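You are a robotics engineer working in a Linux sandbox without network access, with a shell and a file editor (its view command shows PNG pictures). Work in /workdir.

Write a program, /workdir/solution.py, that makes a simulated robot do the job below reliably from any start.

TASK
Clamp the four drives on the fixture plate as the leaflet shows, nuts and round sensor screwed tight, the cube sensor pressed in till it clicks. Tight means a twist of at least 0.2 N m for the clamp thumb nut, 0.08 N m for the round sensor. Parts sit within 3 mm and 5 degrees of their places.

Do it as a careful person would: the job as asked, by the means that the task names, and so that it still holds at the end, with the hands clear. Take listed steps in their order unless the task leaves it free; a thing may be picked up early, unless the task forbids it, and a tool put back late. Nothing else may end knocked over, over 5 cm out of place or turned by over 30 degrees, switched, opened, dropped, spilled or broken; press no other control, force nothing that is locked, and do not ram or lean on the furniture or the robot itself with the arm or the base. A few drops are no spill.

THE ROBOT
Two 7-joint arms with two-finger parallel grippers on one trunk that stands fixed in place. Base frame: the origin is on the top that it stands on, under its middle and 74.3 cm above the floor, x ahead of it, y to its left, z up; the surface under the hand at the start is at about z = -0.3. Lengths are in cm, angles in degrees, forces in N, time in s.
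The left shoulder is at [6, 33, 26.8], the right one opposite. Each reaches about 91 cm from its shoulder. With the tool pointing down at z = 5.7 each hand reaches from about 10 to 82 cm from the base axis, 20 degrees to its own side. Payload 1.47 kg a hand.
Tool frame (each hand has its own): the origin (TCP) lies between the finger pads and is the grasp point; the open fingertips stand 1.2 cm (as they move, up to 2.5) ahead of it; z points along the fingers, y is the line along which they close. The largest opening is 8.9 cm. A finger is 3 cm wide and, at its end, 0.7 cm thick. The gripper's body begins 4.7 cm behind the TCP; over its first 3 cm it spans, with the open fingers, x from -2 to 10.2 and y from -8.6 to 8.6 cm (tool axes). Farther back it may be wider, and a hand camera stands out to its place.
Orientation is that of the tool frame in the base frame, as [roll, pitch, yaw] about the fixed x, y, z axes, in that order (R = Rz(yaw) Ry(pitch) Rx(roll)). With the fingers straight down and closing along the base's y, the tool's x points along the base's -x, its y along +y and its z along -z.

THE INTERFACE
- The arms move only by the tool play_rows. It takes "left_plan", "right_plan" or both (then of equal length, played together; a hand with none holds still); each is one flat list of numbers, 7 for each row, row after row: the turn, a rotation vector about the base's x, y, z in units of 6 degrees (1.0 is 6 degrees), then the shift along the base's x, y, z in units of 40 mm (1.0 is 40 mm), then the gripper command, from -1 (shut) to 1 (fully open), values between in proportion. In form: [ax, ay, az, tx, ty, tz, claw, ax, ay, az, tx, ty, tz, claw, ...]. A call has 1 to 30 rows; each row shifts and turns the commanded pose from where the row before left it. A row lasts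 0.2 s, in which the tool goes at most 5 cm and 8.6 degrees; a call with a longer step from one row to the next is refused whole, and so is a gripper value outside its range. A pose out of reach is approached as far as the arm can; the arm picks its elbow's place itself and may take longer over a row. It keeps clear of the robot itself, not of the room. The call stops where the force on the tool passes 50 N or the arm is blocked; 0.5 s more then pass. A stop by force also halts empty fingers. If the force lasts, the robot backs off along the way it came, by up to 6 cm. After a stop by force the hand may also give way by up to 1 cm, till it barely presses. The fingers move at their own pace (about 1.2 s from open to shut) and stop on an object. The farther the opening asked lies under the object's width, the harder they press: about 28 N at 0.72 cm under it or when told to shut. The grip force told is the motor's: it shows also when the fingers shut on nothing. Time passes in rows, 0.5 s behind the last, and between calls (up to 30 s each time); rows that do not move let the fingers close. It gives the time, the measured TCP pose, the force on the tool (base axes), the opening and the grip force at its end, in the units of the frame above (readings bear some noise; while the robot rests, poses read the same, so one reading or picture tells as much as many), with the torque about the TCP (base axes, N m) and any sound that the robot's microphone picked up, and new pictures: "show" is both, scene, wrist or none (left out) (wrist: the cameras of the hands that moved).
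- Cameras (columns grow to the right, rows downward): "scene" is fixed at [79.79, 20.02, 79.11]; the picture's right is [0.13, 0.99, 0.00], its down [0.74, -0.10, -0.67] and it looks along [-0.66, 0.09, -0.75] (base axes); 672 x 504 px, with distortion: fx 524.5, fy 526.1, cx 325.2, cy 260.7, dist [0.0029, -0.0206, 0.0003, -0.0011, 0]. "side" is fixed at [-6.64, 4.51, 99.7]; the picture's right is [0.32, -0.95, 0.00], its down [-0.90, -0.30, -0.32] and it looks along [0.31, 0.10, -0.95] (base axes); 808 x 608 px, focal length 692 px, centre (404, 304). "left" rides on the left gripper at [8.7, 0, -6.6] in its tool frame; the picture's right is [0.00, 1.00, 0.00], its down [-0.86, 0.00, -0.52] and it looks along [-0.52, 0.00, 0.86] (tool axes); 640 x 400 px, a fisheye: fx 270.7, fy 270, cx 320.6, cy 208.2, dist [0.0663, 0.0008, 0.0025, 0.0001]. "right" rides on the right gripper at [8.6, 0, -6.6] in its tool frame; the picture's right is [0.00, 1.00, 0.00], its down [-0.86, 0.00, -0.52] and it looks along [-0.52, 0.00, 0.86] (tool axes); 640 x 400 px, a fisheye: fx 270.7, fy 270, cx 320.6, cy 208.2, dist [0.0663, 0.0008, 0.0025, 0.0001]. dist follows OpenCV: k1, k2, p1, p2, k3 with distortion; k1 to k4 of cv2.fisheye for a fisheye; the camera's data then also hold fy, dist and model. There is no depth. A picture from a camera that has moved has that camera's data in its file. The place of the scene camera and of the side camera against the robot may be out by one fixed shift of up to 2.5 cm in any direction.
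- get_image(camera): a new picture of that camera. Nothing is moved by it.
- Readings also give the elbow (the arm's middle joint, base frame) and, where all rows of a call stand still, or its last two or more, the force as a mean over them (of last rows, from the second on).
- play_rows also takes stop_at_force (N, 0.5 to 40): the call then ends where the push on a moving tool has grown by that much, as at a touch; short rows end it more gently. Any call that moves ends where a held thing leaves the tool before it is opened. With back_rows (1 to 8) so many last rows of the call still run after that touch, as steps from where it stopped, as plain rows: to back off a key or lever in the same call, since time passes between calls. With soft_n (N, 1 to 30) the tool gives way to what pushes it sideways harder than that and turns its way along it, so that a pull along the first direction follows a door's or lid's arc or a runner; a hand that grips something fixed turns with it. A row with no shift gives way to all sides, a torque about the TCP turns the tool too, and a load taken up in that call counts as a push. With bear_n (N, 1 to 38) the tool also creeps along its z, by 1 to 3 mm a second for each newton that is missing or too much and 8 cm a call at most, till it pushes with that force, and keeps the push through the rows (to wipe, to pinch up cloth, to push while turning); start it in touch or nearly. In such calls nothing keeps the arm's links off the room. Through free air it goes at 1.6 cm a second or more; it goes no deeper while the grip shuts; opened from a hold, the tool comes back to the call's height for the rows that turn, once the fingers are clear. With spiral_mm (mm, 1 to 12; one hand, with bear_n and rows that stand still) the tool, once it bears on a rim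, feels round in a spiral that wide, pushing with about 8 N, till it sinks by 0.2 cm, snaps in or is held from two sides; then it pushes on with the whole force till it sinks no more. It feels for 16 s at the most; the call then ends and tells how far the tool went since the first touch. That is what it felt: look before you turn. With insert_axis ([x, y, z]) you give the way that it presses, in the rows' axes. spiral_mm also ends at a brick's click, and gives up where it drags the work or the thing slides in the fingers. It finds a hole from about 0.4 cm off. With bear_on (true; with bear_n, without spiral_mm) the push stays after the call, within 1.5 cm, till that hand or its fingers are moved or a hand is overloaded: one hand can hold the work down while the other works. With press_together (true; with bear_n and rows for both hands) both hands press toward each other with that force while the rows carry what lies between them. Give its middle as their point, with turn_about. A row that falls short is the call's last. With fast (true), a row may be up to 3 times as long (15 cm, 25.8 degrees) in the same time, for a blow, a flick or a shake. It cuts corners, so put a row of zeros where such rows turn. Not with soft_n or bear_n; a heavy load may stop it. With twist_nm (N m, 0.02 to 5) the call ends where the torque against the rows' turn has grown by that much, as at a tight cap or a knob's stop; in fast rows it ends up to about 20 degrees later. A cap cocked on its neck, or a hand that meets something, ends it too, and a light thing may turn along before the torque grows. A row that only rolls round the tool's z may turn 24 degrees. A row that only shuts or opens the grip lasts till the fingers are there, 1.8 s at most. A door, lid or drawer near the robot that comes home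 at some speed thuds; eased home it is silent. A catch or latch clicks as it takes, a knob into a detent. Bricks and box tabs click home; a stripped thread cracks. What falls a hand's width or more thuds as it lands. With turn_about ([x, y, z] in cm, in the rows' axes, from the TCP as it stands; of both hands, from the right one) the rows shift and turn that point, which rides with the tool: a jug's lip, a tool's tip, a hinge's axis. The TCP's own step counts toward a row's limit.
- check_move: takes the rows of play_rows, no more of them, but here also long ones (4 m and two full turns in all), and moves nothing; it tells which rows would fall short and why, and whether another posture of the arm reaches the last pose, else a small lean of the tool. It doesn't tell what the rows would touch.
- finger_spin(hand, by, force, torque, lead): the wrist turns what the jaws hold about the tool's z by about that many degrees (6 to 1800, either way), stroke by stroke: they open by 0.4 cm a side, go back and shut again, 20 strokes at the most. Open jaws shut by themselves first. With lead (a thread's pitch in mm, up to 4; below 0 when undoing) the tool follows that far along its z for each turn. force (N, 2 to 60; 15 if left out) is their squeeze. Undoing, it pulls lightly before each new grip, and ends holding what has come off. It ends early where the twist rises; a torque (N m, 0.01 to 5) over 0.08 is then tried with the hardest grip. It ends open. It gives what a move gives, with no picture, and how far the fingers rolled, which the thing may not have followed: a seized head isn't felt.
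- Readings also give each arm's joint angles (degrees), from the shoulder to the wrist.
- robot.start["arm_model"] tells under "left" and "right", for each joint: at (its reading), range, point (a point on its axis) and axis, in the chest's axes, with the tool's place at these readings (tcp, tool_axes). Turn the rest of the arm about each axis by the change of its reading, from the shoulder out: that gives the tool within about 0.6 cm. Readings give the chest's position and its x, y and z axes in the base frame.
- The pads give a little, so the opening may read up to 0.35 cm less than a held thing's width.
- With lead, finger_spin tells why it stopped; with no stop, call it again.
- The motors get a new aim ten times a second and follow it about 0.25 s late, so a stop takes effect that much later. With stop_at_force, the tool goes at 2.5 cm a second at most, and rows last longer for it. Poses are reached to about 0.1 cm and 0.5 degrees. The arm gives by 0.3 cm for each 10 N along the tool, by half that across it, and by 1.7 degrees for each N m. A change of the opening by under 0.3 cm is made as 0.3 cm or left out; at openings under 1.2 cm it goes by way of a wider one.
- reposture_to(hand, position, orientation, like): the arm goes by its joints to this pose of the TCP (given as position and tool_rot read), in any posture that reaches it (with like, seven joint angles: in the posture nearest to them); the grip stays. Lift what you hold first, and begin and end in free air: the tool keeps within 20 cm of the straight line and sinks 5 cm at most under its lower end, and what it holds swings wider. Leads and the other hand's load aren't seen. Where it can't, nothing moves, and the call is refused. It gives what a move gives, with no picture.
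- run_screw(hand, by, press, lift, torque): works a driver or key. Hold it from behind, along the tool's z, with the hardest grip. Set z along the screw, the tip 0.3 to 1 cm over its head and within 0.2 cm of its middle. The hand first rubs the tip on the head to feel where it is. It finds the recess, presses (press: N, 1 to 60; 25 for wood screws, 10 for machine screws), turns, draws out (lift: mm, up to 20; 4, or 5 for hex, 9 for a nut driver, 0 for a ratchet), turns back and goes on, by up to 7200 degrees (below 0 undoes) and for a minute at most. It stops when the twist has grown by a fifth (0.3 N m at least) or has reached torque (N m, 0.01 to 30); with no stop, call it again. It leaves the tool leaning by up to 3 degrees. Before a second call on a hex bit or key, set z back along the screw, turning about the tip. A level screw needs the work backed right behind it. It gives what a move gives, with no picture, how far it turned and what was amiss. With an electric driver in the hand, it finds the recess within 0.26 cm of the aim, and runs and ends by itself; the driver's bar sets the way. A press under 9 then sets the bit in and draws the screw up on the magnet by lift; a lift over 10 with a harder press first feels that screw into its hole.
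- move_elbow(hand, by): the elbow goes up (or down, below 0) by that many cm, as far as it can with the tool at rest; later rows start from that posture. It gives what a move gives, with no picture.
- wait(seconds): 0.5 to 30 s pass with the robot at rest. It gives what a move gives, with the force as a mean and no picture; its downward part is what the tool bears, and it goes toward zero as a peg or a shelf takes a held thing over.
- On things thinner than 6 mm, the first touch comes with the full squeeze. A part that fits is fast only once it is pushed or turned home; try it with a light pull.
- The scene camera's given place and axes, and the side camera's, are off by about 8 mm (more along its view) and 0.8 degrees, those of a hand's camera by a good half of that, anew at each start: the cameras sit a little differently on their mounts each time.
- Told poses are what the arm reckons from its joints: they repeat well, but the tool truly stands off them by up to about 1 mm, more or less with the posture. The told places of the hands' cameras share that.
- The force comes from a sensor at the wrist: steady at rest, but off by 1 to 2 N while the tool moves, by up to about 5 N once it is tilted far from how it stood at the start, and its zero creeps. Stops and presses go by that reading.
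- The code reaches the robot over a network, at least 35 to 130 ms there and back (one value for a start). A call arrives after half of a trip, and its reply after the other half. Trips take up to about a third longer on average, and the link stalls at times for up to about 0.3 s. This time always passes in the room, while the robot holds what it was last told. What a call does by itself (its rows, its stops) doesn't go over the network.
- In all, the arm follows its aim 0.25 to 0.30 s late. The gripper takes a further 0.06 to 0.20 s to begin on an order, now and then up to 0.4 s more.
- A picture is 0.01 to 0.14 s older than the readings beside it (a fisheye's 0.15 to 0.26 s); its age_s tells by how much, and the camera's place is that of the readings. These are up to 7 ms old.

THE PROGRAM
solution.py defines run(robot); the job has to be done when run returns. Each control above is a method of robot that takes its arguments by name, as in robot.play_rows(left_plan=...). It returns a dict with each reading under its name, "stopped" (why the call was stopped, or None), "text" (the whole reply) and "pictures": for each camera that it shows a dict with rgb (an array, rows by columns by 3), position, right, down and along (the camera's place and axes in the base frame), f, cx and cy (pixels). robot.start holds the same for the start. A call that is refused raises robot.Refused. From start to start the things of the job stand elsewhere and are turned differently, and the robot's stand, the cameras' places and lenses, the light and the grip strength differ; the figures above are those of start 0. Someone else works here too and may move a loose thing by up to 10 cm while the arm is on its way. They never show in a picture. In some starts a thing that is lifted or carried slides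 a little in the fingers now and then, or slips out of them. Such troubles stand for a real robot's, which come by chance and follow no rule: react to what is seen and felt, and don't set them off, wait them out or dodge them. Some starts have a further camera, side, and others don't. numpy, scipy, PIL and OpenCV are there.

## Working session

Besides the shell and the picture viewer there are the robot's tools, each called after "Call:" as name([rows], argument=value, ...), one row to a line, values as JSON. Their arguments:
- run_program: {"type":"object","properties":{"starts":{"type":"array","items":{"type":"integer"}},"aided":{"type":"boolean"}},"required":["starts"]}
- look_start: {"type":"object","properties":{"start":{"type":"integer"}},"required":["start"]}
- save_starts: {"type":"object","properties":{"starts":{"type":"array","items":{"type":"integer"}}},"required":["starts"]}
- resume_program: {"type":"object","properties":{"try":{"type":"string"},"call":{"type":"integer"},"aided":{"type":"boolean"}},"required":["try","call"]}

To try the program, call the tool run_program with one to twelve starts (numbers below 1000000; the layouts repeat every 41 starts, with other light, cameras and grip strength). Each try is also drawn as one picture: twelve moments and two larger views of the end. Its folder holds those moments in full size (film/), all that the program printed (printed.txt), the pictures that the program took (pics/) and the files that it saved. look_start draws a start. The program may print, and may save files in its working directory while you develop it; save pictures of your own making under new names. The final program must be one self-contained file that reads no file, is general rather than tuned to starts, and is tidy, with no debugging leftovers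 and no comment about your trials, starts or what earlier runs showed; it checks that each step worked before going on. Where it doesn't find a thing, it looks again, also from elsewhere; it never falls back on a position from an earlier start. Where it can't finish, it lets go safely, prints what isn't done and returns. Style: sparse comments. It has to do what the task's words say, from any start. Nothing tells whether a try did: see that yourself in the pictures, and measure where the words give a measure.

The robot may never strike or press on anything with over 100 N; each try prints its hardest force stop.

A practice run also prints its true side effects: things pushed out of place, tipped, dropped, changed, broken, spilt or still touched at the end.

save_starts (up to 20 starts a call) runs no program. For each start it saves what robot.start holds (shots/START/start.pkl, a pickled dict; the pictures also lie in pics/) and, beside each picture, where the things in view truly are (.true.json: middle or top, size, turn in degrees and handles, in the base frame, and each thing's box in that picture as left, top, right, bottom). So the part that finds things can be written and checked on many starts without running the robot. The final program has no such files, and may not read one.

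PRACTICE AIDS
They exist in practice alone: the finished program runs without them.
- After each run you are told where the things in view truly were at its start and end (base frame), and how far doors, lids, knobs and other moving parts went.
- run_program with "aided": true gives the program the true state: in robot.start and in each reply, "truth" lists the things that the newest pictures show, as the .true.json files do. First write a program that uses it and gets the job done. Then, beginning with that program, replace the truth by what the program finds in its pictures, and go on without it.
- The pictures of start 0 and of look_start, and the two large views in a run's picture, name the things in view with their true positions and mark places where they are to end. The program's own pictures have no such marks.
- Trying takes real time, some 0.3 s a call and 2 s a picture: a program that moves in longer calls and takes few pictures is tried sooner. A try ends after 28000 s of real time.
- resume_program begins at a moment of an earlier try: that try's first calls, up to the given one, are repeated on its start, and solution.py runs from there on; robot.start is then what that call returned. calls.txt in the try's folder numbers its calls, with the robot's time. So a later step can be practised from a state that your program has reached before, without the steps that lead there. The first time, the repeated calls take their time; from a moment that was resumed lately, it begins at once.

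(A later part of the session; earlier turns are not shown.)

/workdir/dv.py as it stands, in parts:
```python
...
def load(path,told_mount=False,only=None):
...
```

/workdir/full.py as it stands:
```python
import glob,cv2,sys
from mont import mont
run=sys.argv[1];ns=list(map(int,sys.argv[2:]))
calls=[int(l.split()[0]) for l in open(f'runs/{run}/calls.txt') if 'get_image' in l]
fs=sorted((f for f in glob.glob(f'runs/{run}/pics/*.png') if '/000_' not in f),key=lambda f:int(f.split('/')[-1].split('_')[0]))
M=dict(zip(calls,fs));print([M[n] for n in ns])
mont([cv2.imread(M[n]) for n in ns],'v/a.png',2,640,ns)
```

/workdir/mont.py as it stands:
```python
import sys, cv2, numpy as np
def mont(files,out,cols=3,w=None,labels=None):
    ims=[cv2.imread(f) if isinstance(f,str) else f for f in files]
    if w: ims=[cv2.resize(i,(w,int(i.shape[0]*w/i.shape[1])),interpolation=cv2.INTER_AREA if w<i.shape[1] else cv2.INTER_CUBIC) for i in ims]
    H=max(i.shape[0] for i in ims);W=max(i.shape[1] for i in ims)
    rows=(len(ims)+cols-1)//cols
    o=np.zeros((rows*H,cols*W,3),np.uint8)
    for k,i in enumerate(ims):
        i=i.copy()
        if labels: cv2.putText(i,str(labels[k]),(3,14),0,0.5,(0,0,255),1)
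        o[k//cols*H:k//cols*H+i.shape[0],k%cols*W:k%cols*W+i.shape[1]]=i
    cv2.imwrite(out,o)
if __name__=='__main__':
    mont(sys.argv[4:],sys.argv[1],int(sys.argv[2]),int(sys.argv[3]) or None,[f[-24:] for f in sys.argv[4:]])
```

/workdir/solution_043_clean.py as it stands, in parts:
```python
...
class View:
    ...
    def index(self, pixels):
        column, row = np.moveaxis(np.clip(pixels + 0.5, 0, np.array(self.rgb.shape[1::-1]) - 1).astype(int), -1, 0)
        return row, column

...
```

```bash
cd /workdir && cat src/b_arm.py; ls runs/043_start156/film runs/045_start156 runs/045_start156/film; diff <(awk '{print $1,$4}' runs/043_start156/calls.txt | head -456) <(awk '{print $1,$4}' runs/045_start156/calls.txt | head -456) | head; paste <(head -456 runs/043_start156/calls.txt) <(head -456 runs/045_start156/calls.txt) | awk '{d=$6-$2; if (d-p>0.25||d-p<-0.25) print $0, d; p=d}' | tail -20
```

```text
from a_geom import *  #dev


# ---------------------------------------------------------------- arm model

def spin(axis, angles):
    """Rotation matrices about a coordinate axis (1 is y, 2 is z)."""
    c, s = np.cos(angles), np.sin(angles)
    R = np.zeros(np.shape(angles) + (3, 3))
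    i, j = (axis + 1) % 3, (axis + 2) % 3
    R[..., axis, axis], R[..., i, i], R[..., j, j], R[..., j, i], R[..., i, j] = 1, c, c, s, -s
    return R


def beads(a, b, radius, count):
    return np.c_[np.linspace(a, b, count), np.full(count, radius)]


# Spheres (x, y, z, radius) that wrap each link, from its joint, with all joints at zero.
LINK_SPHERES = {
    0: beads((0, 2, 0), (0, -3, 0), 5.5, 2),
    1: np.r_[beads((0, -7.3, 0), (0, -7.3, 10.7), 5.4, 3), beads((0, 0, 10.7), (0, 0, 16), 5.1, 2)],
    2: np.r_[beads((0, 0, -8), (2, -2.8, -1), 4.9, 2), beads((5.25, -3, 0), (5.25, 3, 0), 4.8, 2)],
    3: np.r_[beads((0, 6.5, 0), (-6, 5.5, 8), 4.6, 3), beads((-7.75, 0, 9), (-7.75, 0, 15), 4.7, 2)],
    4: np.r_[beads((0, 0, -15), (0, 5, -6), 4.3, 3), beads((0, 5, 0), (0, 1.5, 0), 4.3, 2)],
    5: np.r_[beads((0, -2, 0), (-7.6, 0, -0.3), 4.5, 3), beads((-7.6, 0, 3), (-7.6, 0, 8), 4.4, 2)],
}
HAND_SPHERES = np.array([[0, 0, -13, 4.8], [0, 2, -8.5, 4.0], [0, -2, -8.5, 4.0], [8.7, 0, -8.2, 2.6],
                         [-4.4, 0, -10.2, 2.7], [0, 6, -5.5, 2.6], [0, -6, -5.5, 2.6], [0, 0, -0.5, 3.3]])
# Folded further, the forearm comes too near the shoulder.
MOST_ELBOW = 175.0


class Arm:
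    """Forward and inverse kinematics of one arm, from the model that the robot tells."""

    def __init__(self, model, chest):
        P, A = np.array(model["point"], float), unit(model["axis"])
        tool = pose(model["tcp"], np.array(model["tool_axes"]).T)
        for i, angle in enumerate(model["at"]):
            back = about(P[i], turn(A[i], -angle))
            P[i + 1:], A[i + 1:], tool = apply(back, P[i + 1:]), A[i + 1:] @ back[:3, :3].T, back @ tool
        self.axis = np.abs(A).argmax(1)
        self.sign = np.sign(A[np.arange(7), self.axis])
        self.shoulder = P[0] + chest
        self.offsets = np.diff(np.r_[P, [tool[:3, 3]]], axis=0) * [1, 0, 1]
        self.tool = np.round(tool[:3, :3])
        self.low, self.high = np.array(model["range"], float).T
        self.high[3] = min(self.high[3], MOST_ELBOW)

    def frames(self, Q):
        Q = np.radians(np.atleast_2d(Q)) * self.sign
        R, p = np.eye(3), np.tile(self.shoulder, (len(Q), 1))
        turns, points = [], [p]
        for i in range(7):
            R = R @ spin(self.axis[i], Q[:, i])
            p = p + R @ self.offsets[i]
            turns.append(R)
            points.append(p)
        return turns + [R @ self.tool], points

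    def forward(self, q):
        R, p = self.frames(q)
        return pose(p[7][0], R[7][0])

    def spheres(self, Q):
        """Centres, radii and link numbers of the spheres that wrap the arm and its hand."""
        R, p = self.frames(Q)
        sets = {**LINK_SPHERES, 7: HAND_SPHERES}
        centres = [s[:, :3] @ R[k].transpose(0, 2, 1) + p[k][:, None] for k, s in sets.items()]
        return (np.concatenate(centres, 1), np.concatenate([s[:, 3] for s in sets.values()]),
                np.concatenate([np.full(len(s), k) for k, s in sets.items()]))

    def slack(self, Q):
        return np.minimum(Q - self.low, self.high - Q)

    def solve(self, T, step=6.0):
        """All postures that reach a pose, sampled along the last joint."""
        q7 = np.tile(np.radians(np.arange(self.low[6] + 1, self.high[6], step)), 4)
        side, flip = (np.repeat(v, len(q7) // 4) for v in ([1, 1, -1, -1], [1, -1, 1, -1]))
        R7 = T[:3, :3] @ self.tool.T
        R6 = R7 @ spin(2, -q7)
        reach = T[:3, 3] - R7 @ self.offsets[6] - R6 @ self.offsets[5] - self.shoulder
        upper, fore = self.offsets[1] + self.offsets[2], self.offsets[3]
        with np.errstate(invalid="ignore"):
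            bend = np.arccos(((reach ** 2).sum(1) - upper @ upper - fore @ fore) / (2 * norm(upper) * norm(fore)))
            q4 = bend + np.arctan2(upper[0], upper[2]) - np.arctan2(fore[0], fore[2])
            a = upper @ spin(1, q4) + fore
            b = np.einsum("nji,nj->ni", R6, reach)
            q6 = side * np.arccos(a[:, 2] / np.hypot(b[:, 0], b[:, 2])) - np.arctan2(b[:, 0], b[:, 2])
            b = np.einsum("nij,nj->ni", spin(1, q6), b)
            q5 = np.arctan2(a[:, 1], a[:, 0]) - np.arctan2(b[:, 1], b[:, 0])
            R3 = R6 @ spin(1, -q6) @ spin(2, -q5) @ spin(1, -q4)
            q2 = flip * np.arccos(R3[:, 2, 2])
        q1 = np.arctan2(flip * R3[:, 1, 2], flip * R3[:, 0, 2])
        q3 = np.arctan2(flip * R3[:, 2, 1], -flip * R3[:, 2, 0])
        Q = np.degrees(np.c_[q1, q2, q3, q4, q5, q6, q7]) * self.sign
        Q = wrap(Q[np.isfinite(Q).all(1)])
        return Q[self.slack(Q).min(1) > 0]

    def follow(self, Q, T, rounds=3):
        """The nearest postures that reach a pose close by."""
        Q = np.array(np.atleast_2d(Q), float)
        for _ in range(rounds):
            R, p = self.frames(Q)
            axes = np.stack([R[i][:, :, self.axis[i]] * self.sign[i] for i in range(7)], 1)
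            J = np.concatenate([np.cross(axes, p[7][:, None] - np.stack(p[:7], 1)) / 30, axes], 2)
            miss = np.c_[(T[:3, 3] - p[7]) / 30, Rotation.from_matrix(T[:3, :3] @ R[7].transpose(0, 2, 1)).as_rotvec()]
            Q += np.degrees(J @ np.linalg.solve(J.transpose(0, 2, 1) @ J + 1e-4 * np.eye(6), miss[..., None]))[..., 0]
        return Q, norm(miss) < 0.01
runs/043_start156/film:
00_0s.png
01_35s.png
02_110s.png
03_159s.png
04_260s.png
05_368s.png
06_566s.png
07_825s.png
08_1064s.png
09_1245s.png
10_1550s.png
11_1743s.png

runs/045_start156:
calls.txt
film
film.png
printed.txt
solution.py

runs/045_start156/film:
00_963s.png
01_963s.png
02_963s.png
03_1030s.png
04_1030s.png
05_1030s.png
06_1030s.png
07_1030s.png
08_1030s.png
09_1030s.png
10_1030s.png
11_1030s.png
455 961.8 s play_rows	455 964.5 s play_rows 2.7
456 1010.6 s finger_spin	456 1029.9 s finger_spin 19.3
```

```bash
cd /workdir; ls -l --time-style=full-iso runs/044_start156 runs/045_start156 | cut -c30-; tail -4 runs/044_start156/calls.txt; tail -4 runs/045_start156/calls.txt; for p in "no room for the strokes" "commanded pose is now the measured one | fingers"; do f=$(grep -l "$p" runs/0[2-4]*/log.txt); echo $f; grep -B4 -A5 "$p" $f | cut -c1-330; done; python3 - <<'E'
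import pickle
s=pickle.load(open('shots/0/start.pkl','rb'));print(s['arm_model']['right']['range'])
E
```

```text
731 1970-01-01 00:00:00.000000000 +0000 calls.txt
096 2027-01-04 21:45:00.747819851 +0000 film
216 1970-01-01 00:00:00.000000000 +0000 film.png
970 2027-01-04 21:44:28.760549586 +0000 printed.txt
223 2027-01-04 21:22:53.519003988 +0000 solution.py



731 1970-01-01 00:00:00.000000000 +0000 calls.txt
096 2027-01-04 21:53:29.119841294 +0000 film
700 1970-01-01 00:00:00.000000000 +0000 film.png
408 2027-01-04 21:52:57.556502945 +0000 printed.txt
123 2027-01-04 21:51:02.023844780 +0000 solution.py
453 962.3 s play_rows
454 963.1 s play_rows
455 964.5 s play_rows
456 1029.9 s finger_spin
453 959.7 s play_rows
454 960.6 s play_rows
455 964.5 s play_rows
456 1029.9 s finger_spin
runs/034_start77/log.txt
   #173 381.6 l finger {by: 90,torque: 0.12,lead: 0.6} p[19.98,19.72,5.96] r[180.0,-0.2,31.1] F[-0.2,-0.4,0.0] T[0.06,-0.04,-0.02] w2.48/0.1 q[83,-6,-36,154,173,-30,-96] d0 fingers rolled: 90.0 | strokes: 2
   #174 384.7 l play_r12  p[19.98,19.71,5.91] r[180.0,-0.1,121.8] F[0.0,-0.4,0.1] T[0.05,-0.01,-0.02] w2.48/0.1  
   #175 392.7 l finger {by: 90,torque: 0.12,lead: 0.6} p[19.94,19.71,5.88] r[-180.0,-0.1,31.4] F[-0.2,-0.3,-0.1] T[0.04,-0.03,-0.01] w2.44/0.0 q[78,-5,-32,154,174,-30,-98] d0 fingers rolled: 90.0 | strokes: 2
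   #176 395.8 l play_r12  p[19.96,19.71,5.91] r[179.9,0.0,121.7] F[-0.2,-0.4,0.2] T[0.06,-0.04,-0.03] w2.48/0.0  
   #177 399.4 l finger {by: 90,torque: 0.12,lead: 0.6} p[19.96,19.71,5.91] r[179.9,0.0,121.7] F[0.3,-0.1,0.2] T[0.05,-0.03,-0.02] w1.6/27.9 q[67,-4,-22,154,176,-30,-10] d0 fingers rolled: 0.0 | strokes: 3 | stopped: the arm has no room for the strokes
   #178 400.7 l play_r1  p[19.96,19.71,5.91] r[179.9,0.0,121.7] F[-0.2,-0.4,0.2] T[0.06,-0.03,-0.03] w2.76/0.0  
   #179 403.2 l play_r9 {stop_at_force: 8} p[19.96,19.72,9.85] r[179.9,0.0,121.7] F[-0.1,-0.4,-0.2] T[0.05,-0.03,-0.02] w2.76/0.1  
   #182 406.1 l play_r5  p[19.99,19.71,16.44] r[179.9,0.0,121.7] F[-0.2,-0.4,0.0] T[0.05,-0.03,-0.02] w2.76/0.1  
  fit v31 fixture plate 1 0.15 e0.50 p0.99 s0.50 n215 moved [0.05 0.06 0.  ] off[ 0.15 -0.11 -0.02] yaw0.5 tilt0.0/0
  fit v31 round sensor 1 0.1 e0.51 p0.93 s0.47 n59 moved [0.   0.13 0.06] off[ 0.03 -0.04 -0.03] yaw-69.7 tilt1.3/0
runs/035_start95/log.txt
   #125 224.4 l finger {by: 45,torque: 0.12,lead: 0.6} p[19.18,22.24,5.85] r[175.1,4.6,-138.3] F[0.2,0.1,-0.6] T[0.0,0.02,0.01] w2.39/0.1 q[132,45,-106,162,-129,-49,21] d0 fingers rolled: 45.0 | strokes: 1
   #126 227.5 l play_r12  p[19.0,22.37,5.92] r[-175.5,4.5,-47.9] F[-5.6,3.6,2.9] T[-0.3,-0.29,-0.3] w2.39/0.1  
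   #127 243.6 l finger {by: 90,torque: 0.12,lead: 0.6} p[19.71,22.42,6.03] r[173.7,4.4,-138.1] F[-0.1,0.0,-0.6] T[0.02,-0.01,0.0] w2.52/0.0 q[130,36,-104,158,-137,-45,30] d0 fingers rolled: 90.0 | strokes: 2
   #128 246.7 l play_r12  p[19.53,22.48,6.07] r[-175.0,4.8,-48.1] F[-6.4,2.8,2.0] T[-0.2,-0.23,-0.34] w2.52/0.2  
   #129 275.0 l finger {by: 90,torque: 0.12,lead: 0.6} p[19.46,22.3,6.96] r[-174.4,5.0,-47.7] F[-0.6,0.1,-0.2] T[-0.03,-0.04,-0.01] w8.87/0.1 q[130,56,-108,162,-124,-58,104] d0 stopped: the force on the tool changed by as much as was asked; the commanded pose is now the measured one | fingers rolled: 0.0 | strokes: 1
   #130 275.9 l play_r1  p[19.46,22.3,6.97] r[-174.4,5.0,-47.7] F[-0.4,0.1,-0.6] T[0.0,-0.04,-0.01] w8.87/0.1  
   #131 278.3 l play_r9 {stop_at_force: 8} p[19.4,22.35,10.9] r[-174.4,5.0,-47.7] F[-0.3,0.0,-0.6] T[0.01,-0.06,0.0] w8.87/0.1  
   #134 281.0 l play_r4  p[19.41,22.37,16.15] r[-174.4,5.0,-47.7] F[-0.2,-0.2,-0.6] T[0.05,-0.04,0.0] w8.87/0.1  
  fit v26 fixture plate 1 0.15 e0.52 p1.00 s0.52 n406 moved [ 0.31 -0.11  0.  ] off[-0.03 -0.04 -0.01] yaw0.4 tilt0.0/0
  fit v26 round sensor 1 0.1 e0.62 p0.97 s0.60 n55 moved [ 0.23 -0.06  0.09] off[-0.05  0.04 -0.2 ] yaw3.2 tilt1.4/0
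[[-175.0, 175.0], [-116.0, 118.0], [-175.0, 175.0], [-3.0, 181.0], [-175.0, 175.0], [-95.0, 178.0], [-175.0, 175.0]]
```

```bash
cd /workdir && cat > t104.py <<'E'
import glob,re,numpy as np
rows=[]
for f in sorted(glob.glob('runs/0[34]*/log.txt')+glob.glob('runs/029*/log.txt')):
    q0=None;t0=0
    for l in open(f):
        m=re.search(r' q(\[[-\d,]+\])',l);t=re.match(r'\s+#\d+ ([\d.]+)',l)
        if m:
            q=np.array(eval(m[1]))
            if 'finger {by: 1080' in l:
                r=eval(re.search(r' r(\[[^\]]+\])',l)[1]);tilt=np.hypot(180-abs(r[0]),r[1])
                rows.append((np.abs(q-q0)[:6].max(),tilt,f.split('/')[1],l.split()[0],l.split()[2],q0,q,float(t[1])-t0,l[l.index('fingers rolled')+16:].strip()[:30]))
            q0=q
        if t:t0=float(t[1])
print(len(rows),np.percentile([r[0] for r in rows],[50,90,99]),np.percentile([r[1] for r in rows],[50,90,99]))
for r in sorted(rows,key=lambda r:-r[0])[:14]: print('%.0f %.1f'%r[:2],*r[2:7],'%.0f'%r[7],r[8])
print()
for r in sorted(rows,key=lambda r:-r[1])[:10]: print('%.0f %.1f'%r[:2],*r[2:7],'%.0f'%r[7],r[8])
print()
for r in sorted(rows,key=lambda r:-r[7])[:6]: print('%.0f %.1f'%r[:2],*r[2:7],'%.0f'%r[7],r[8])
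E
python3 t104.py; grep -n "def robot_distance" -B2 -A22 src/f_world.py; awk 'NR>1{d=$2-p} {p=$2} $1>=360 && $1<=431 {printf "%s %.1f %s | ", $1,d,substr($4,1,4); if (NR%10==0) print ""}' runs/043_start156/calls.txt
```

```text
431 [17.  37.  65.1] [0.80622577 1.42126704 2.23578058]
89 1.4 042_start142 #528 l [ -9 -47  50 153  38  66 -10] [  80  -33  -37  159  -25   50 -140] 66 1080.0 | strokes: 7
68 1.2 029_start33 #416 r [141  10 -63 122  11  54 127] [ 75   8   5 124  -2  49 175] 64 950.0 | strokes: 6
68 0.6 038_start107 #493 r [130  45 -81 117  51  65 175] [ 73  13 -13 120   4  47  86] 60 663.0 | strokes: 6 | stopped: 
68 0.6 038_start109 #498 l [ 106  -38  -22  158  164  -58 -125] [ 174  -87  -51  171  130  -92 -176] 68 760.0 | strokes: 8
66 1.5 042_start143 #577 l [ -6 -44  38 157  28  63  37] [  59  -35  -28  162  -22   50 -103] 65 1080.0 | strokes: 7
63 0.9 038_start102 #513 l [ 11 -36  22 158  15  58 -11] [  71  -39  -41  161  -29   54 -158] 65 1080.0 | strokes: 7
59 1.1 038_start99 #588 l [ 43 -29  15 161   9  49 -36] [  99  -37  -44  160  -31   54 -134] 74 1042.0 | strokes: 8 | stopped:
57 0.3 038_start104 #440 l [ 131  -68  -49  170  134  -74 -175] [ 74 -32 -21 163 166 -48 -50] 24 47.0 | strokes: 2 | stopped: t
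55 0.6 038_start97 #431 l [ 59 -30   2 156   1  55 -96] [ 114  -42  -53  156  -38   58 -176] 66 1010.0 | strokes: 7
55 0.2 042_start138 #413 l [ 59 -30   2 156   1  54 -96] [ 114  -41  -53  157  -39   58 -175] 65 1010.0 | strokes: 7
54 0.9 034_start76 #587 l [ 155  -52  -51  164  136  -64 -175] [101 -24 -19 158 168 -46 -57] 34 207.0 | strokes: 4 | stopped: 
52 1.0 035_start93 #445 l [ 125  -57  -57  162  130  -68 -175] [ 73 -22 -27 156 165 -45 -43] 35 219.0 | strokes: 4 | stopped: 
52 0.7 042_start134 #459 l [ 60 -31  -3 157  -2  54 -25] [ 111  -45  -55  158  -42   60 -175] 65 1080.0 | strokes: 7
51 0.3 035_start91 #524 l [ 49 -25  -1 152  -1  53 -48] [  99  -33  -52  154  -32   53 -175] 64 1050.0 | strokes: 7

1 2.6 029_start31 #456 r [ 35   4  22 131   1  44 119] [ 35   4  22 132   1  43 149] 64 930.0 | strokes: 6
7 2.5 029_start31 #455 r [ 36   2  22 128  -1  51 -60] [ 35   4  22 131   1  44 119] 67 1080.0 | strokes: 7
2 2.3 029_start26 #443 l [  71  -65  -52  166  -46   75 -175] [  72  -66  -54  166  -48   75 -176] 65 900.0 | strokes: 6
46 2.3 029_start29 #553 r [   2   31   74  112  -34   63 -120] [ 40  17  28 114  -8  53  42] 65 1080.0 | strokes: 7
2 2.3 029_start31 #457 r [ 35   4  22 132   1  43 149] [ 33   5  24 131   0  43  91] 26 146.0 | strokes: 3 | stopped: 
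19 2.1 029_start26 #442 l [  85  -83  -53  162  -52   94 -104] [  71  -65  -52  166  -46   75 -175] 65 960.0 | strokes: 6
25 2.0 029_start26 #444 l [  72  -66  -54  166  -48   75 -176] [ 47 -49 -30 170 -25  59 -96] 37 301.0 | strokes: 4 | stopped: 
30 1.9 034_start55 #498 l [ 58 -27 -23 158 -16  48 -83] [  88  -39  -53  156  -40   57 -175] 66 1010.0 | strokes: 7
20 1.9 029_start33 #449 r [ 58  16   7 114  -4  49 154] [ 40  18  27 114 -12  49  13] 37 246.0 | strokes: 4 | stopped: 
16 1.9 034_start81 #445 r [  22    9   38  120   -7   54 -120] [ 37  10  22 122  -3  49  57] 67 1080.0 | strokes: 7

59 1.1 038_start99 #588 l [ 43 -29  15 161   9  49 -36] [  99  -37  -44  160  -31   54 -134] 74 1042.0 | strokes: 8 | stopped:
21 0.6 038_start109 #499 l [ 174  -87  -51  171  130  -92 -176] [ 158  -66  -49  168  135  -74 -175] 68 701.0 | strokes: 7
68 0.6 038_start109 #498 l [ 106  -38  -22  158  164  -58 -125] [ 174  -87  -51  171  130  -92 -176] 68 760.0 | strokes: 8
19 0.4 038_start109 #500 l [ 158  -66  -49  168  135  -74 -175] [ 173  -85  -52  172  128  -90 -175] 67 660.0 | strokes: 7
32 1.1 029_start22 #437 l [119 -57 -39 162 146 -71 -98] [ 151  -89  -50  173  130  -95 -175] 67 752.0 | strokes: 8
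7 2.5 029_start31 #455 r [ 36   2  22 128  -1  51 -60] [ 35   4  22 131   1  44 119] 67 1080.0 | strokes: 7
79-
80-    @staticmethod
81:    def robot_distance(P):
82-        return np.min([body_distance(apply(inv(T), P), half, r) for T, half, r in ROBOT_BODIES], 0)
83-
84-    @staticmethod
85-    def berth_distance(P):
86-        """To the space round the feet of its arms that the robot keeps the hands out of."""
87-        return np.hypot(P[..., 0] - 6, np.abs(P[..., 1]) - 33) - np.interp(P[..., 2], (6, 11), (7.6, 6.6))
88-
89-    def wall_distance(self, P):
90-        """To the leaning leaflets, to whatever rises behind them, and to the bounds of the arms' space."""
91-        feet = P - np.minimum((P[..., 2:] - self.level) * np.tan(LEAFLET_LEAN), LEAFLET_DEPTH) * X
92-        out = np.hypot(P[..., 0] - 6, np.maximum(np.abs(P[..., 1]) - 33, 0))
93-        return np.minimum(on_map(self.leaflets, feet), ROAM - out)
94-
95-    def part_distance(self, P, without=(), within=6.0):
96-        d = np.full(P.shape[:-1], within)
97-        for part in self.placed(without):
98-            close = norm(P - part.centre) < norm(part.shape.half) + within
99-            if close.any():
100-                d[close] = np.minimum(d[close], part.distance(P[close]))
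101-        return d
102-
103-    def distance(self, P, without=(), within=6.0):
360 2.1 play | 
361 2.2 repo | 362 0.0 chec | 363 1.1 wait | 364 0.1 get_ | 365 2.6 play | 366 1.0 wait | 367 0.1 get_ | 368 1.5 play | 369 5.2 play | 370 1.2 play | 
371 2.4 play | 372 1.1 wait | 373 0.1 get_ | 374 1.4 play | 375 1.8 play | 376 5.4 repo | 377 0.1 chec | 378 1.1 wait | 379 0.0 get_ | 380 4.9 play | 
381 1.1 wait | 382 0.0 get_ | 383 2.5 play | 384 1.5 play | 385 1.8 play | 386 2.2 play | 387 4.0 repo | 388 3.1 repo | 389 0.0 chec | 390 1.1 wait | 
391 0.1 get_ | 392 1.8 play | 393 1.0 wait | 394 0.1 get_ | 395 1.3 play | 396 3.2 play | 397 1.2 play | 398 2.4 play | 399 1.1 wait | 400 0.0 get_ | 
401 0.9 play | 402 3.8 play | 403 1.5 repo | 404 4.9 repo | 405 0.0 chec | 406 1.1 wait | 407 0.1 get_ | 408 4.8 play | 409 1.1 wait | 410 0.1 get_ | 
411 2.5 play | 412 1.4 play | 413 1.9 play | 414 2.2 play | 415 2.3 repo | 416 0.1 chec | 417 1.0 wait | 418 0.1 get_ | 419 1.7 play | 420 1.1 wait | 
421 0.0 get_ | 422 1.3 play | 423 1.7 play | 424 0.8 play | 425 1.2 play | 426 63.5 fing | 427 63.4 fing | 428 36.8 fing | 429 0.9 play | 430 2.2 play | 
431 1.1 wait | 
```

```bash
cd /workdir; python3 - <<'E'
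import json
for n in (505,518):
    j=json.load(open(f'runs/043_start156/pics/{n}_right.json'));print(j['position'],j['along'])
E
awk 'NR>1{d=$2-p} {p=$2} $1>=455 && $1<=600 {printf "%s %.1f %s | ", $1,d,substr($4,1,4); if (NR%12==0) print ""}' runs/043_start145/calls.txt; grep finger runs/043_start145/calls.txt | tail -4; cat src/f_world.py
```

```text
[21.06, 18.23, 20.84] [0.4569, -0.2229, -0.8611]
[28.82, -0.58, 26.25] [-0.0011, 0.423, -0.9061]
455 4.5 play | 456 1.1 wait | 
457 0.1 get_ | 458 2.5 play | 459 1.5 play | 460 1.8 play | 461 1.6 play | 462 1.2 play | 463 1.4 repo | 464 2.1 play | 465 1.1 wait | 466 0.1 get_ | 467 2.3 repo | 468 1.1 wait | 
469 0.1 get_ | 470 1.8 repo | 471 1.4 repo | 472 1.2 repo | 473 1.6 repo | 474 6.6 repo | 475 1.9 repo | 476 1.1 wait | 477 0.1 get_ | 478 14.2 repo | 479 1.1 wait | 480 0.1 get_ | 
481 2.0 repo | 482 1.1 wait | 483 0.1 get_ | 484 1.5 repo | 485 2.4 repo | 486 1.1 wait | 487 0.1 get_ | 488 2.3 repo | 489 1.1 wait | 490 0.1 get_ | 491 4.6 repo | 492 1.1 wait | 
493 0.1 get_ | 494 2.2 repo | 495 1.1 wait | 496 0.1 get_ | 497 2.3 repo | 498 1.1 repo | 499 1.1 wait | 500 0.1 get_ | 501 2.5 repo | 502 1.1 wait | 503 0.1 get_ | 504 4.5 repo | 
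505 1.1 wait | 506 0.2 get_ | 507 1.9 repo | 508 1.2 wait | 509 0.0 get_ | 510 1.9 repo | 511 2.2 repo | 512 1.1 wait | 513 0.1 get_ | 514 2.3 repo | 515 1.1 wait | 516 0.1 get_ | 
517 5.1 repo | 518 2.8 repo | 519 1.1 repo | 520 4.3 repo | 521 3.6 repo | 522 1.8 play | 523 1.1 wait | 524 0.1 get_ | 525 2.1 repo | 526 1.1 wait | 527 0.3 get_ | 528 2.3 repo | 
529 1.1 wait | 530 0.1 get_ | 531 3.7 repo | 532 1.1 wait | 533 0.1 get_ | 534 2.6 repo | 535 1.1 wait | 536 0.1 get_ | 537 1.6 repo | 538 1.6 repo | 539 1.2 wait | 540 0.1 get_ | 
541 4.3 repo | 542 2.6 repo | 543 2.9 repo | 544 2.6 repo | 545 1.1 wait | 546 0.1 get_ | 547 2.7 repo | 548 1.1 wait | 549 0.1 get_ | 550 2.7 repo | 551 1.2 wait | 552 0.0 get_ | 
553 2.1 repo | 554 1.1 wait | 555 0.1 get_ | 556 2.8 repo | 557 1.2 wait | 558 0.1 get_ | 559 2.8 repo | 560 1.1 wait | 561 0.1 get_ | 562 17.7 repo | 563 1.1 wait | 564 0.1 get_ | 
565 2.1 repo | 566 1.1 wait | 567 0.1 get_ | 568 3.6 repo | 569 1.1 wait | 570 0.1 get_ | 571 2.3 repo | 572 1.1 wait | 573 0.1 get_ | 574 16.6 play | 575 1.1 repo | 576 2.7 repo | 
577 1.9 repo | 578 1.0 repo | 579 2.2 repo | 580 2.1 repo | 581 1.9 repo | 582 0.1 chec | 583 1.1 wait | 584 0.1 get_ | 585 4.9 play | 586 1.1 wait | 587 0.1 get_ | 588 2.6 play | 
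589 1.3 play | 590 1.4 play | 591 2.3 play | 592 1.5 repo | 593 1.9 play | 594 1.1 wait | 595 0.1 get_ | 596 2.3 repo | 597 1.1 wait | 598 0.1 get_ | 599 3.9 repo | 600 1.1 wait | 
441 876.8 s finger_spin
442 944.0 s finger_spin
443 1008.8 s finger_spin
444 1044.3 s finger_spin
from d_vision import *  #dev


# ---------------------------------------------------------------- what stands where

class Part:
    def __init__(self, kind, name):
        self.kind, self.name, self.shape = kind, name, SHAPES[kind]
        self.pose = self.last_seen = self.glimpsed = self.slot = None

    def lay(self, T):
        """Notes the pose; a round part that lies has its y up, and a sleeve that stands has its z up."""
        up = T[2, :3]
        if self.shape.is_round and abs(up[2]) < 0.7:
            T = T @ turn(Z, -np.degrees(np.arctan2(up[0], up[1])))
        elif self.kind == "sleeve" and up[2] < 0:
            T = T @ about(self.shape.centre, DOWN)
        self.pose = T
        self.last_seen = self.centre

    @contextlib.contextmanager
    def imagined(self, T):
        here, self.pose = self.pose, T
        yield
        self.pose = here

    @property
    def centre(self):
        return apply(self.pose, self.shape.centre)

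    @property
    def top(self):
        return self.pose[2, 3] + self.pose[2, :3] @ self.shape.centre + np.abs(self.pose[2, :3]) @ self.shape.half

    def distance(self, P):
        local = apply(inv(self.pose), P)
        return np.min([body_distance(local - centre, *body) for centre, *body in self.shape.bodies], 0)


def body_distance(P, half, is_round):
    excess = np.abs(P) - half
    if is_round:
        excess = np.stack([np.hypot(P[..., 0], P[..., 1]) - half[0], excess[..., 2]], -1)
    return norm(np.maximum(excess, 0)) + np.minimum(excess.max(-1), 0)


# The bench is mapped on a grid; rows run along x and columns along y.
CELL = 0.4
GRID = np.stack(np.meshgrid(np.arange(-6, 66, CELL), np.arange(-60, 96, CELL), indexing="ij"), -1)
FLOORS = {"board": BOARD_TOP, "rack": RACK_FLOOR, "plate": PLATE_TOP}
# The heights at which a fallen part can come to lie.
ANY_FLOOR = (0.0, BOARD_TOP, PLATE_TOP, BOSS_TOP, POCKET_FLOOR + 3, RACK_FLOOR + 7, BAR_SEAT, BAR_SEAT + BAR_THICKNESS)
HOLDER_FLOORS = {"sleeve": BOARD_TOP, **dict.fromkeys(DRIVES, RACK_FLOOR)}
CLUTTER_HEIGHT, LEAFLET_DEPTH, LEAFLET_LEAN, LEAFLET_NEAREST = 4.0, 12.0, np.radians(30), 40.0
# How far from the line between the shoulders the arms may swing.
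ROAM = 68.0
# The robot's mast and the feet of its arms: pose, half size, round.
ROBOT_BODIES = [(shift(0, 0, 4), (5.6, 5.6, 4.5), True), (shift(-1.8, 0, 9.8), (9.4, 2.8, 1.5), False),
                (shift(0, 0, 11) @ turn(Y, -15.3) @ shift(z=40), (2.4, 2.4, 40), True),
                (shift(-15, 0, 85), (12, 16, 14), False),
                *((shift(6, y, 11), (5.2, 5.2, 11), True) for y in (-33, 33)),
                *((shift(5, y, 0), (8.5, 6.5, 1.2), False) for y in (-33, 33))]


class World:
    """The known parts, the leaflets, and a map of whatever else stands on the bench."""

    def __init__(self):
        self.parts, self.bumps = [], []
        self.level = -0.5
        self.leaflets = (LEAFLET_NEAREST - GRID[..., 0]) * np.cos(LEAFLET_LEAN)
        self.bench = self.inland = self.clutter = self.bare = None

    def placed(self, without=()):
        return [p for p in self.parts if p.pose is not None and p not in without]

    def around(self, part):
        return [(p, p.pose) for p in self.placed([part])]

    @staticmethod
    def robot_distance(P):
        return np.min([body_distance(apply(inv(T), P), half, r) for T, half, r in ROBOT_BODIES], 0)

    @staticmethod
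    def berth_distance(P):
        """To the space round the feet of its arms that the robot keeps the hands out of."""
        return np.hypot(P[..., 0] - 6, np.abs(P[..., 1]) - 33) - np.interp(P[..., 2], (6, 11), (7.6, 6.6))

    def wall_distance(self, P):
        """To the leaning leaflets, to whatever rises behind them, and to the bounds of the arms' space."""
        feet = P - np.minimum((P[..., 2:] - self.level) * np.tan(LEAFLET_LEAN), LEAFLET_DEPTH) * X
        out = np.hypot(P[..., 0] - 6, np.maximum(np.abs(P[..., 1]) - 33, 0))
        return np.minimum(on_map(self.leaflets, feet), ROAM - out)

    def part_distance(self, P, without=(), within=6.0):
        d = np.full(P.shape[:-1], within)
        for part in self.placed(without):
            close = norm(P - part.centre) < norm(part.shape.half) + within
            if close.any():
                d[close] = np.minimum(d[close], part.distance(P[close]))
        return d

    def distance(self, P, without=(), within=6.0):
        """From points to the nearest thing on the bench; exact only up to `within`."""
        height, d = P[..., 2] - self.level, self.wall_distance(P)
        if self.clutter is None:
            return np.minimum(d, height - STUD_TOP - 1)
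        low = height < STUD_TOP + 2 + within
        clutter = np.maximum(on_map(self.clutter, P[low]), height[low] - CLUTTER_HEIGHT)
        d[low] = np.min([d[low], clutter, self.part_distance(P[low], without, within)], 0)
        return np.min([d] + [p.distance(P) for p in self.placed(without) if p.top > self.level + STUD_TOP + 2], 0)

    def supports(self, part, T):
        """Whether a part in this pose rests on the bench or on another part, and does not run through one."""
        P = apply(T, part.shape.skin)
        holders = ("plate", "rack", "comb", "board") if part.kind in HOLDER_FLOORS else ("plate",)
        depth = -self.part_distance(np.r_[P, [P.mean(0)]], [p for p in self.parts if p is part or p.kind in holders])
        if (depth > 0.15).mean() > 0.12 or depth[-1] > 0.35:
            return False
        low = P[P[:, 2] < P[:, 2].mean()]
        height = low[:, 2].min() - self.floor(part, T)
        return part.kind == "plate" or abs(height) < 0.4 or height > 0 and self.part_distance(low, [part]).min() < 0.3

    def floor(self, part, T):
        """The height of the bench, or of the flat thing on it, under the middle of a part in this pose."""
        below = apply(T, part.shape.centre) * [1, 1, 0] + (self.level + 0.3) * Z
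        floors = [FLOORS.get(p.kind, 0) for p in self.placed([part]) if p.distance(below) < 0]
        return self.level + max(floors, default=0)

    def settled(self, part, T):
        """The pose made level and put on its floor, where it nearly is so already."""
        shape, up, centre = part.shape, side_up(T), apply(T, part.shape.centre)
        level = about(centre, pose(R=Rotation.align_vectors([Z], [T[:3, :3] @ up])[0].as_matrix())) @ T
        corners = apply(level, shape.corners)
        if norm(corners - apply(T, shape.corners)).max() > 0.2 or shape.is_round and not up[2]:
            return T
        floor = self.floor(part, T)
        drop = floor - corners[:, 2].min()
        return shift(z=drop) @ level if abs(drop) < (0.28 if floor > self.level else 0.4) else level


def on_map(values, P):
    cells = np.moveaxis((P[..., :2] - GRID[0, 0]) / CELL, -1, 0)
    return ndimage.map_coordinates(values, cells, order=1, mode="nearest")
```

```bash
cd /workdir && cat src/h_finding.py
```

```text
from g_motion import *  #dev


# ---------------------------------------------------------------- finding things

LAYER = 0.6
# Each kind's telling paint, the least score of a true fit, and the sides that can face up, the usual one first.
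LOOKS = {
    "plate": ("pale", 0.35, [Z]),
    "board": ("dark", 0.45, [Z]),
    "rack": ("dark", 0.35, [Z]),
    "full board": ("dark", 0.4, [Z]),
    "full rack": ("blue", 0.25, [Z]),
    "comb": ("cream", 0.35, [Z, Y, -Y, -Z, X, -X]),
    "bar": ("pale", 0.36, [Z, -Z, Y, X]),
    "sleeve": ("black", 0.24, [Z, X]),
    "nut": ("brass", 0.35, [Z, -Z, X]),
    "round": ("maroon", 0.3, [unit((0, 1, -0.05)), Z]),
    "cube": ("purple", 0.3, [X, Z]),
    **{colour: ("brass" if colour == "yellow" else colour, 0.25, [Z, X, -X, Y, -Y]) for colour in DRIVES},
}
# Turns after which a part looks nearly the same.
DOUBLES = {
    "cube": [turn(X, 90), turn(X, 180), turn(X, 270), turn(Y, 90), turn(Y, 270)],
    **dict.fromkeys(("comb",) + DRIVES, [turn(axis, 180) for axis in (X, Y, Z)]),
    **dict.fromkeys(("round", "nut", "bar"), [turn(Y, 180)]),
    **dict.fromkeys(("plate", "full board", "full rack"), [turn(Z, 180)]),
}


def likeness(part, fit):
    """1 or more where a fit shows the part. Shadows are as black as a sleeve; an upright round sensor shows little."""
    share, upright = fit.score / LOOKS[part.kind][1], abs(fit.pose[2, 2]) > 0.94
    if part.kind == "sleeve":
        return min(share, fit.edges / (0.49 if upright else 0.56), fit.ends / (0.3 if upright else 0.45))
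    return share * (2.7 if part.kind == "round" and upright else 1)


def confirms(part, fit):
    """Where a part is expected, clear edges make up for colours dulled by shade or glare."""
    if part.kind == "plate":
        return fit.edges > 0.45 or fit.edges > 0.3 and fit.paint > 0.45
    if part.kind == "bar" and abs(fit.pose[2, 0]) > 0.9:
        return fit.edges > 0.34
    return likeness(part, fit) > (0.5 if fit.edges > 0.4 else 1)


def resting(shape, up):
    """The shape's pose with this side up, over the origin and touching z = 0."""
    T = pose(R=Rotation.align_vectors([Z], [up])[0].as_matrix()) @ pose(-shape.centre)
    return shift(z=-apply(T, shape.corners)[:, 2].min()) @ T


def on_grid(level):
    return np.dstack([GRID, np.full(GRID.shape[:2], level)])


class Census:
    """For points over the bench, the share of some views in which they show each paint."""

    def __init__(self, views, world):
        self.views, self.world, self.level = views, world, world.level
        self.layers = {}

    def share(self, paint, layer):
        if layer not in self.layers:
            P, shown, total = on_grid(self.level + layer * LAYER), 0, 0.3
            for view in self.views:
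                pixels = view.project(P)
                at = view.index(pixels)
                closeness = np.minimum(40 / norm(P - view.eye), 1.3)
                weight = np.float32(view.open_area[at] * view.frames(pixels) * closeness ** 3)
                shown, total = shown + np.array([mask[at] * weight for mask in view.masks.values()]), total + weight
            self.layers[layer] = dict(zip(self.views[0].masks, np.float16(shown / total)))
        return np.float32(self.layers[layer][paint])

    def guesses(self, part, up, base, area, count):
        """The poses, with this side up at this height, at which the colours suit a part best."""
        shape, paint, rng = part.shape, LOOKS[part.kind][0], np.random.default_rng(0)
        T = shift(z=base) @ resting(shape, up)
        P, N, colours = apply(T, shape.skin), shape.skin_normals @ T[:3, :3].T, shape.skin_paints
        upper = (N[:, 2] > 0.5) | (P[:, 2] > max(base + 3, P[:, 2].max() - 1.5))
        telling = np.flatnonzero(upper & np.isin(colours, list(self.views[0].masks)))
        inside = [(P[i], colours[i]) for i in rng.permutation(telling)[:70]]
        top = P[colours == paint, 2].max()
        ring = (P + 0.8 * N)[(np.abs(N[:, 2]) < 0.5) & (P[:, 2] <= top)]
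        if part.kind == "round" and up[2] > 0.5:
            # Slanted views show an upright band in front of the foot of its axis.
            inside, top = [((base + z) * Z, colour) for z, colour in ((0, paint), (LAYER, paint), (3, "olive"))], base
        ring = ring[body_distance(apply(inv(T), ring) - shape.centre, shape.half, shape.is_round) > 0.5]
        ring = rng.permutation(ring) * [1, 1, 0] + top * Z
        side = np.round(np.arctan2(*(ring[:, :2] / np.abs(ring[:, :2]).max(0)).T) / (np.pi / 2)) % 4

        likely = ndimage.maximum_filter(self.share(paint, round(top / LAYER)), 4 * int(shape.half.max()) + 3)
        cells = np.argwhere(area & (likely > min(0.35, 0.6 * likely[area].max(initial=0))))
        yaws = np.arange(0, 360, 7.5 if np.ptp(P[:, :2]) > 5 else 22.5)

        def shown(probes):
            total = np.zeros((len(cells), len(yaws)), np.float32)
            for point, its_paint in probes:
                padded = np.pad(self.share(its_paint, round(point[2] / LAYER)), 40)
                steps = np.round((spin(2, np.radians(yaws)) @ point)[:, :2] / CELL).astype(int)
                stride = [padded.shape[1], 1]
                total += padded.ravel()[((cells + 40) @ stride)[:, None] + steps @ stride]
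            return total / len(probes)

        beside = [shown([(p, paint) for p in ring[side == k][:12]]) for k in set(side)]
        scores = shown(inside) - 0.4 * (sum(beside) / len(beside) + functools.reduce(np.maximum, beside))
        found = []
        while len(found) < count and scores.max(initial=0) > 0.08:
            i, k = np.unravel_index(scores.argmax(), scores.shape)
            found.append((scores[i, k], flat(*GRID[tuple(cells[i])], self.level, yaws[k]) @ T))
            alike = (np.abs(wrap(yaws - yaws[k], 180)) < 35) | (shape.is_round and abs(up[2]) > 0.5)
            scores[np.ix_(norm(cells - cells[i]) * CELL < max(1.5, 0.5 * shape.half.max()), alike)] = 0
        return found

    def likely_poses(self, part, ups, bases, near):
        world, shape = self.world, part.shape
        area = ndimage.binary_dilation(world.bench if world.bare is None else world.bare > 0, iterations=3)
        area &= world.robot_distance(on_grid(self.level + 1)) > 0
        if near is not None:
            area &= norm(GRID - near[:2]) < 22
        for twin in world.placed([part]):
            if twin.kind == part.kind:
                area &= norm(GRID - twin.centre[:2]) > 1.5
        # Much else is as dark as a sleeve.
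        guesses, breadth = [], 4 if part.kind == "sleeve" else 1
        for base in bases:
            to_parts = world.part_distance(on_grid(self.level + base)[area], [part])
            cells = np.argwhere(area)[to_parts < (0.7 if base else np.inf)]
            for up in ups:
                middle = on_grid(self.level + base)[tuple(cells.T)] + apply(resting(shape, up), shape.centre)
                free = np.zeros_like(area)
                in_holder = up[2] > 0.5 and base == HOLDER_FLOORS.get(part.kind)
                free[tuple(cells.T)] = (world.part_distance(middle, [part]) > shape.half.min() - 0.7) | in_holder
                guesses += self.guesses(part, up, base, free, breadth * (2 if base else 5))
        guesses.sort(key=lambda guess: -guess[0])
        self.note = [round(float(g[0]), 2) for g in guesses[:3]], [], None  #dev
        poses = [T for score, T in guesses[:breadth * (6 if len(ups) == 1 else 24)] if score > 0.35 * guesses[0][0]]
        return [A for T in poses for A in doubles(part, T) if part.kind == "round" or tilt_of(inv(T) @ A) < 1]

    def find(self, part, ups, bases, near=None):
        """Looks for a part on the given sides and heights; sets its pose and tells whether it was found."""
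        world, shape, others, size = self.world, part.shape, self.world.around(part), part.shape.half.max()

        def merit(fit):
            return likeness(part, fit) * min(1, fit.evidence / (30 * size))

        def ranked(poses):
            spread = leeway(0.3, 0.3, 8 / size, min(10, 20 / size))
            fits = (Fit(best_views(self.views, shape, T, others, 4), shape, T, spread, others) for T in poses)
            return sorted((f for f in fits if f.evidence > 15), key=merit, reverse=True)

        def leaders(count):
            """The best fit at each of the best places."""
            ahead = []
            for fit in sorted(fits, key=merit, reverse=True):
                if all(norm(apply(fit.pose, shape.centre) - apply(T, shape.centre)) > size for T in ahead):
                    ahead.append(fit.pose)
            return ahead[:count]

        fits = ranked(self.likely_poses(part, ups, bases, near))
        if len(ups) > 1:
            fits += ranked([A @ about(shape.centre, turn(axis, angle))
                            for fit in fits[:3] for A in doubles(part, fit.pose)[:4]
                            for axis in (X, Y, Z) if abs(A[2, :3] @ axis) < 0.7 for angle in (-26, -13, 13, 26)])
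            # A fallen part may lean on something, and a fit can catch on wrong edges.
            for count in (8, 4, 2):
                fits += ranked([T @ about(shape.centre, twist(jolt * np.repeat([0.3, 0.45 / max(size, 2)], 3)))
                                for T in leaders(count) for jolt in RANDOM.normal(size=(6, 6))])
        best = max((f for f in fits if world.supports(part, f.pose)), key=merit, default=None)
        self.fits = [f for f in fits if world.supports(part, f.pose)]  #dev
        if not best:
            return False
        best = settle_double(best_views(self.views, shape, best.pose, others, 7), part, best.pose, others)
        self.note = self.note[0], sorted(round(float(f.score), 2) for f in self.fits)[:-6:-1], best  #dev
        if likeness(part, best) < 1 or not world.supports(part, best.pose):
            part.glimpsed = apply(best.pose, shape.centre) if likeness(part, best) > 0.6 else None
            return False
        if part.kind == "plate" and world.clutter is None:
            world.level = best.pose[2, 3]
        part.lay(world.settled(part, best.pose))
        return True


def best_views(views, shape, T, others, count):
    P = apply(T, shape.skin[::len(shape.skin) // 40])
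    worth = [view.sees(P, others).mean() / norm(view.eye - P.mean(0)) ** 2 for view in views]
    return [views[i] for i in np.argsort(worth)[::-1][:count]]


def pin_tint(views, shape, T, others):
    """How brassy the pictures are where a sensor in this pose has its pin."""
    pin, tints = np.array([[0, 0, 2 * shape.half[2] - 0.25]]), []
    for view in views:
        if view.sees(apply(T, pin), others)[0] and not shape.solids[0].hides(pin, apply(inv(T), view.eye))[0]:
            r, g, b = np.log(view.lookup(view.image, view.project(apply(T, pin[0]))) + 8)
            tints.append((r + g) / 2 - b + 0.2)
    return np.sum(tints) / (len(tints) + 0.5)


def marks_seen(views, shape, T, others):
    """How far the pictures lack a drive's own colour where, in this pose, it has its label and its connector."""
    total = 0.0
    for view, (mark, normal) in itertools.product(views, zip(shape.solids[1:], (-X, Y))):
        P = apply(T, mark.centre + 0.4 * (np.r_[mark.low, mark.high] - mark.centre))
        facing = unit(view.eye - P[0]) @ T[:3, :3] @ normal
        if facing > 0.2:
            coloured = view.lookup(view.masks[shape.solids[0].paint], view.project(P))
            total += facing * np.mean(view.sees(P, others) * (0.5 - coloured))
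    return total


def doubles(part, T):
    pivot = part.shape.solids[0].centre if part.kind == "cube" else part.shape.centre
    return [T] + [T @ about(pivot, double) for double in DOUBLES.get(part.kind, [])]


def settle_double(views, part, T, others, known=False):
    """The fit at the right one of the poses in which a part looks nearly the same."""
    shape = part.shape
    spread = leeway(0.12, 0.12, 4 / shape.half.max(), 4 / shape.half.max())

    def merit(A):
        if part.kind == "cube":
            return pin_tint(views, shape, A, others)
        if part.kind in DRIVES:
            return marks_seen(views, shape, A, others) + 0.3 * A[2, 2] + (A is T) * (0.45 if known else 0.04)
        if part.kind == "plate":
            return Fit(views, BOSS_SHAPE, A, leeway(0.05, 0.05, 0.1, 0.1), others).edges
        return Fit(views, shape, A, spread, others).total

    settle_double.note = sorted(round(merit(A), 2) for A in doubles(part, T))[::-1][:2]  #dev
    return Fit(views, shape, max(doubles(part, T), key=merit), spread, others)


def bench_seen(census):
    """The cells that show the bench or a known part on it."""
    world = census.world
    shown = ndimage.binary_opening(census.share("bench", 0) > 0.22, iterations=2)
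    patches, _ = ndimage.label(shown | (world.part_distance(on_grid(world.level + 0.3)) < 0.8))
    sure = ndimage.binary_erosion(census.share("bench", 0) > 0.7, iterations=4)
    return np.isin(patches, patches[sure])


def outline_bench(census):
    seen = bench_seen(census)
    outline = cv2.convexHull(np.int32(np.argwhere(seen)[:, ::-1]))
    bench = census.world.bench = cv2.fillConvexPoly(np.zeros(seen.shape, np.uint8), outline, 1) > 0
    census.world.inland = (ndimage.distance_transform_edt(bench) - ndimage.distance_transform_edt(~bench)) * CELL


def map_bench(census):
    """Notes where the leaflets and unknown things stand, and where the bench is bare."""
    world, seen = census.world, bench_seen(census)
    far = GRID[..., 0] > LEAFLET_NEAREST
    behind = far & (np.cumsum(seen[::-1], 0)[::-1] == 0) & (GRID[..., 1] < GRID[seen & far, 1].max())
    behind = ndimage.binary_opening(behind, np.ones((1, 15)))
    world.leaflets = ndimage.distance_transform_edt(~behind, (CELL * np.cos(LEAFLET_LEAN), CELL)) - CELL / 2
    strange = world.bench & ~seen & (world.leaflets > 1) & (world.robot_distance(on_grid(world.level)) > 1)
    strange = ndimage.binary_opening(strange, np.ones((9, 9)))
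    world.clutter = ndimage.distance_transform_edt(~strange) * CELL - CELL / 2
    world.bare = ndimage.distance_transform_edt(np.pad(world.bench & ~strange & ~behind, 1))[1:-1, 1:-1] * CELL
```

```bash
cd /workdir && python3 full.py 043_start145 457 466 469 477 584 587
```

```text
['runs/043_start145/pics/525_left.png', 'runs/043_start145/pics/534_left.png', 'runs/043_start145/pics/537_left.png', 'runs/043_start145/pics/593_left.png', 'runs/043_start145/pics/703_right.png', 'runs/043_start145/pics/706_right.png']
```

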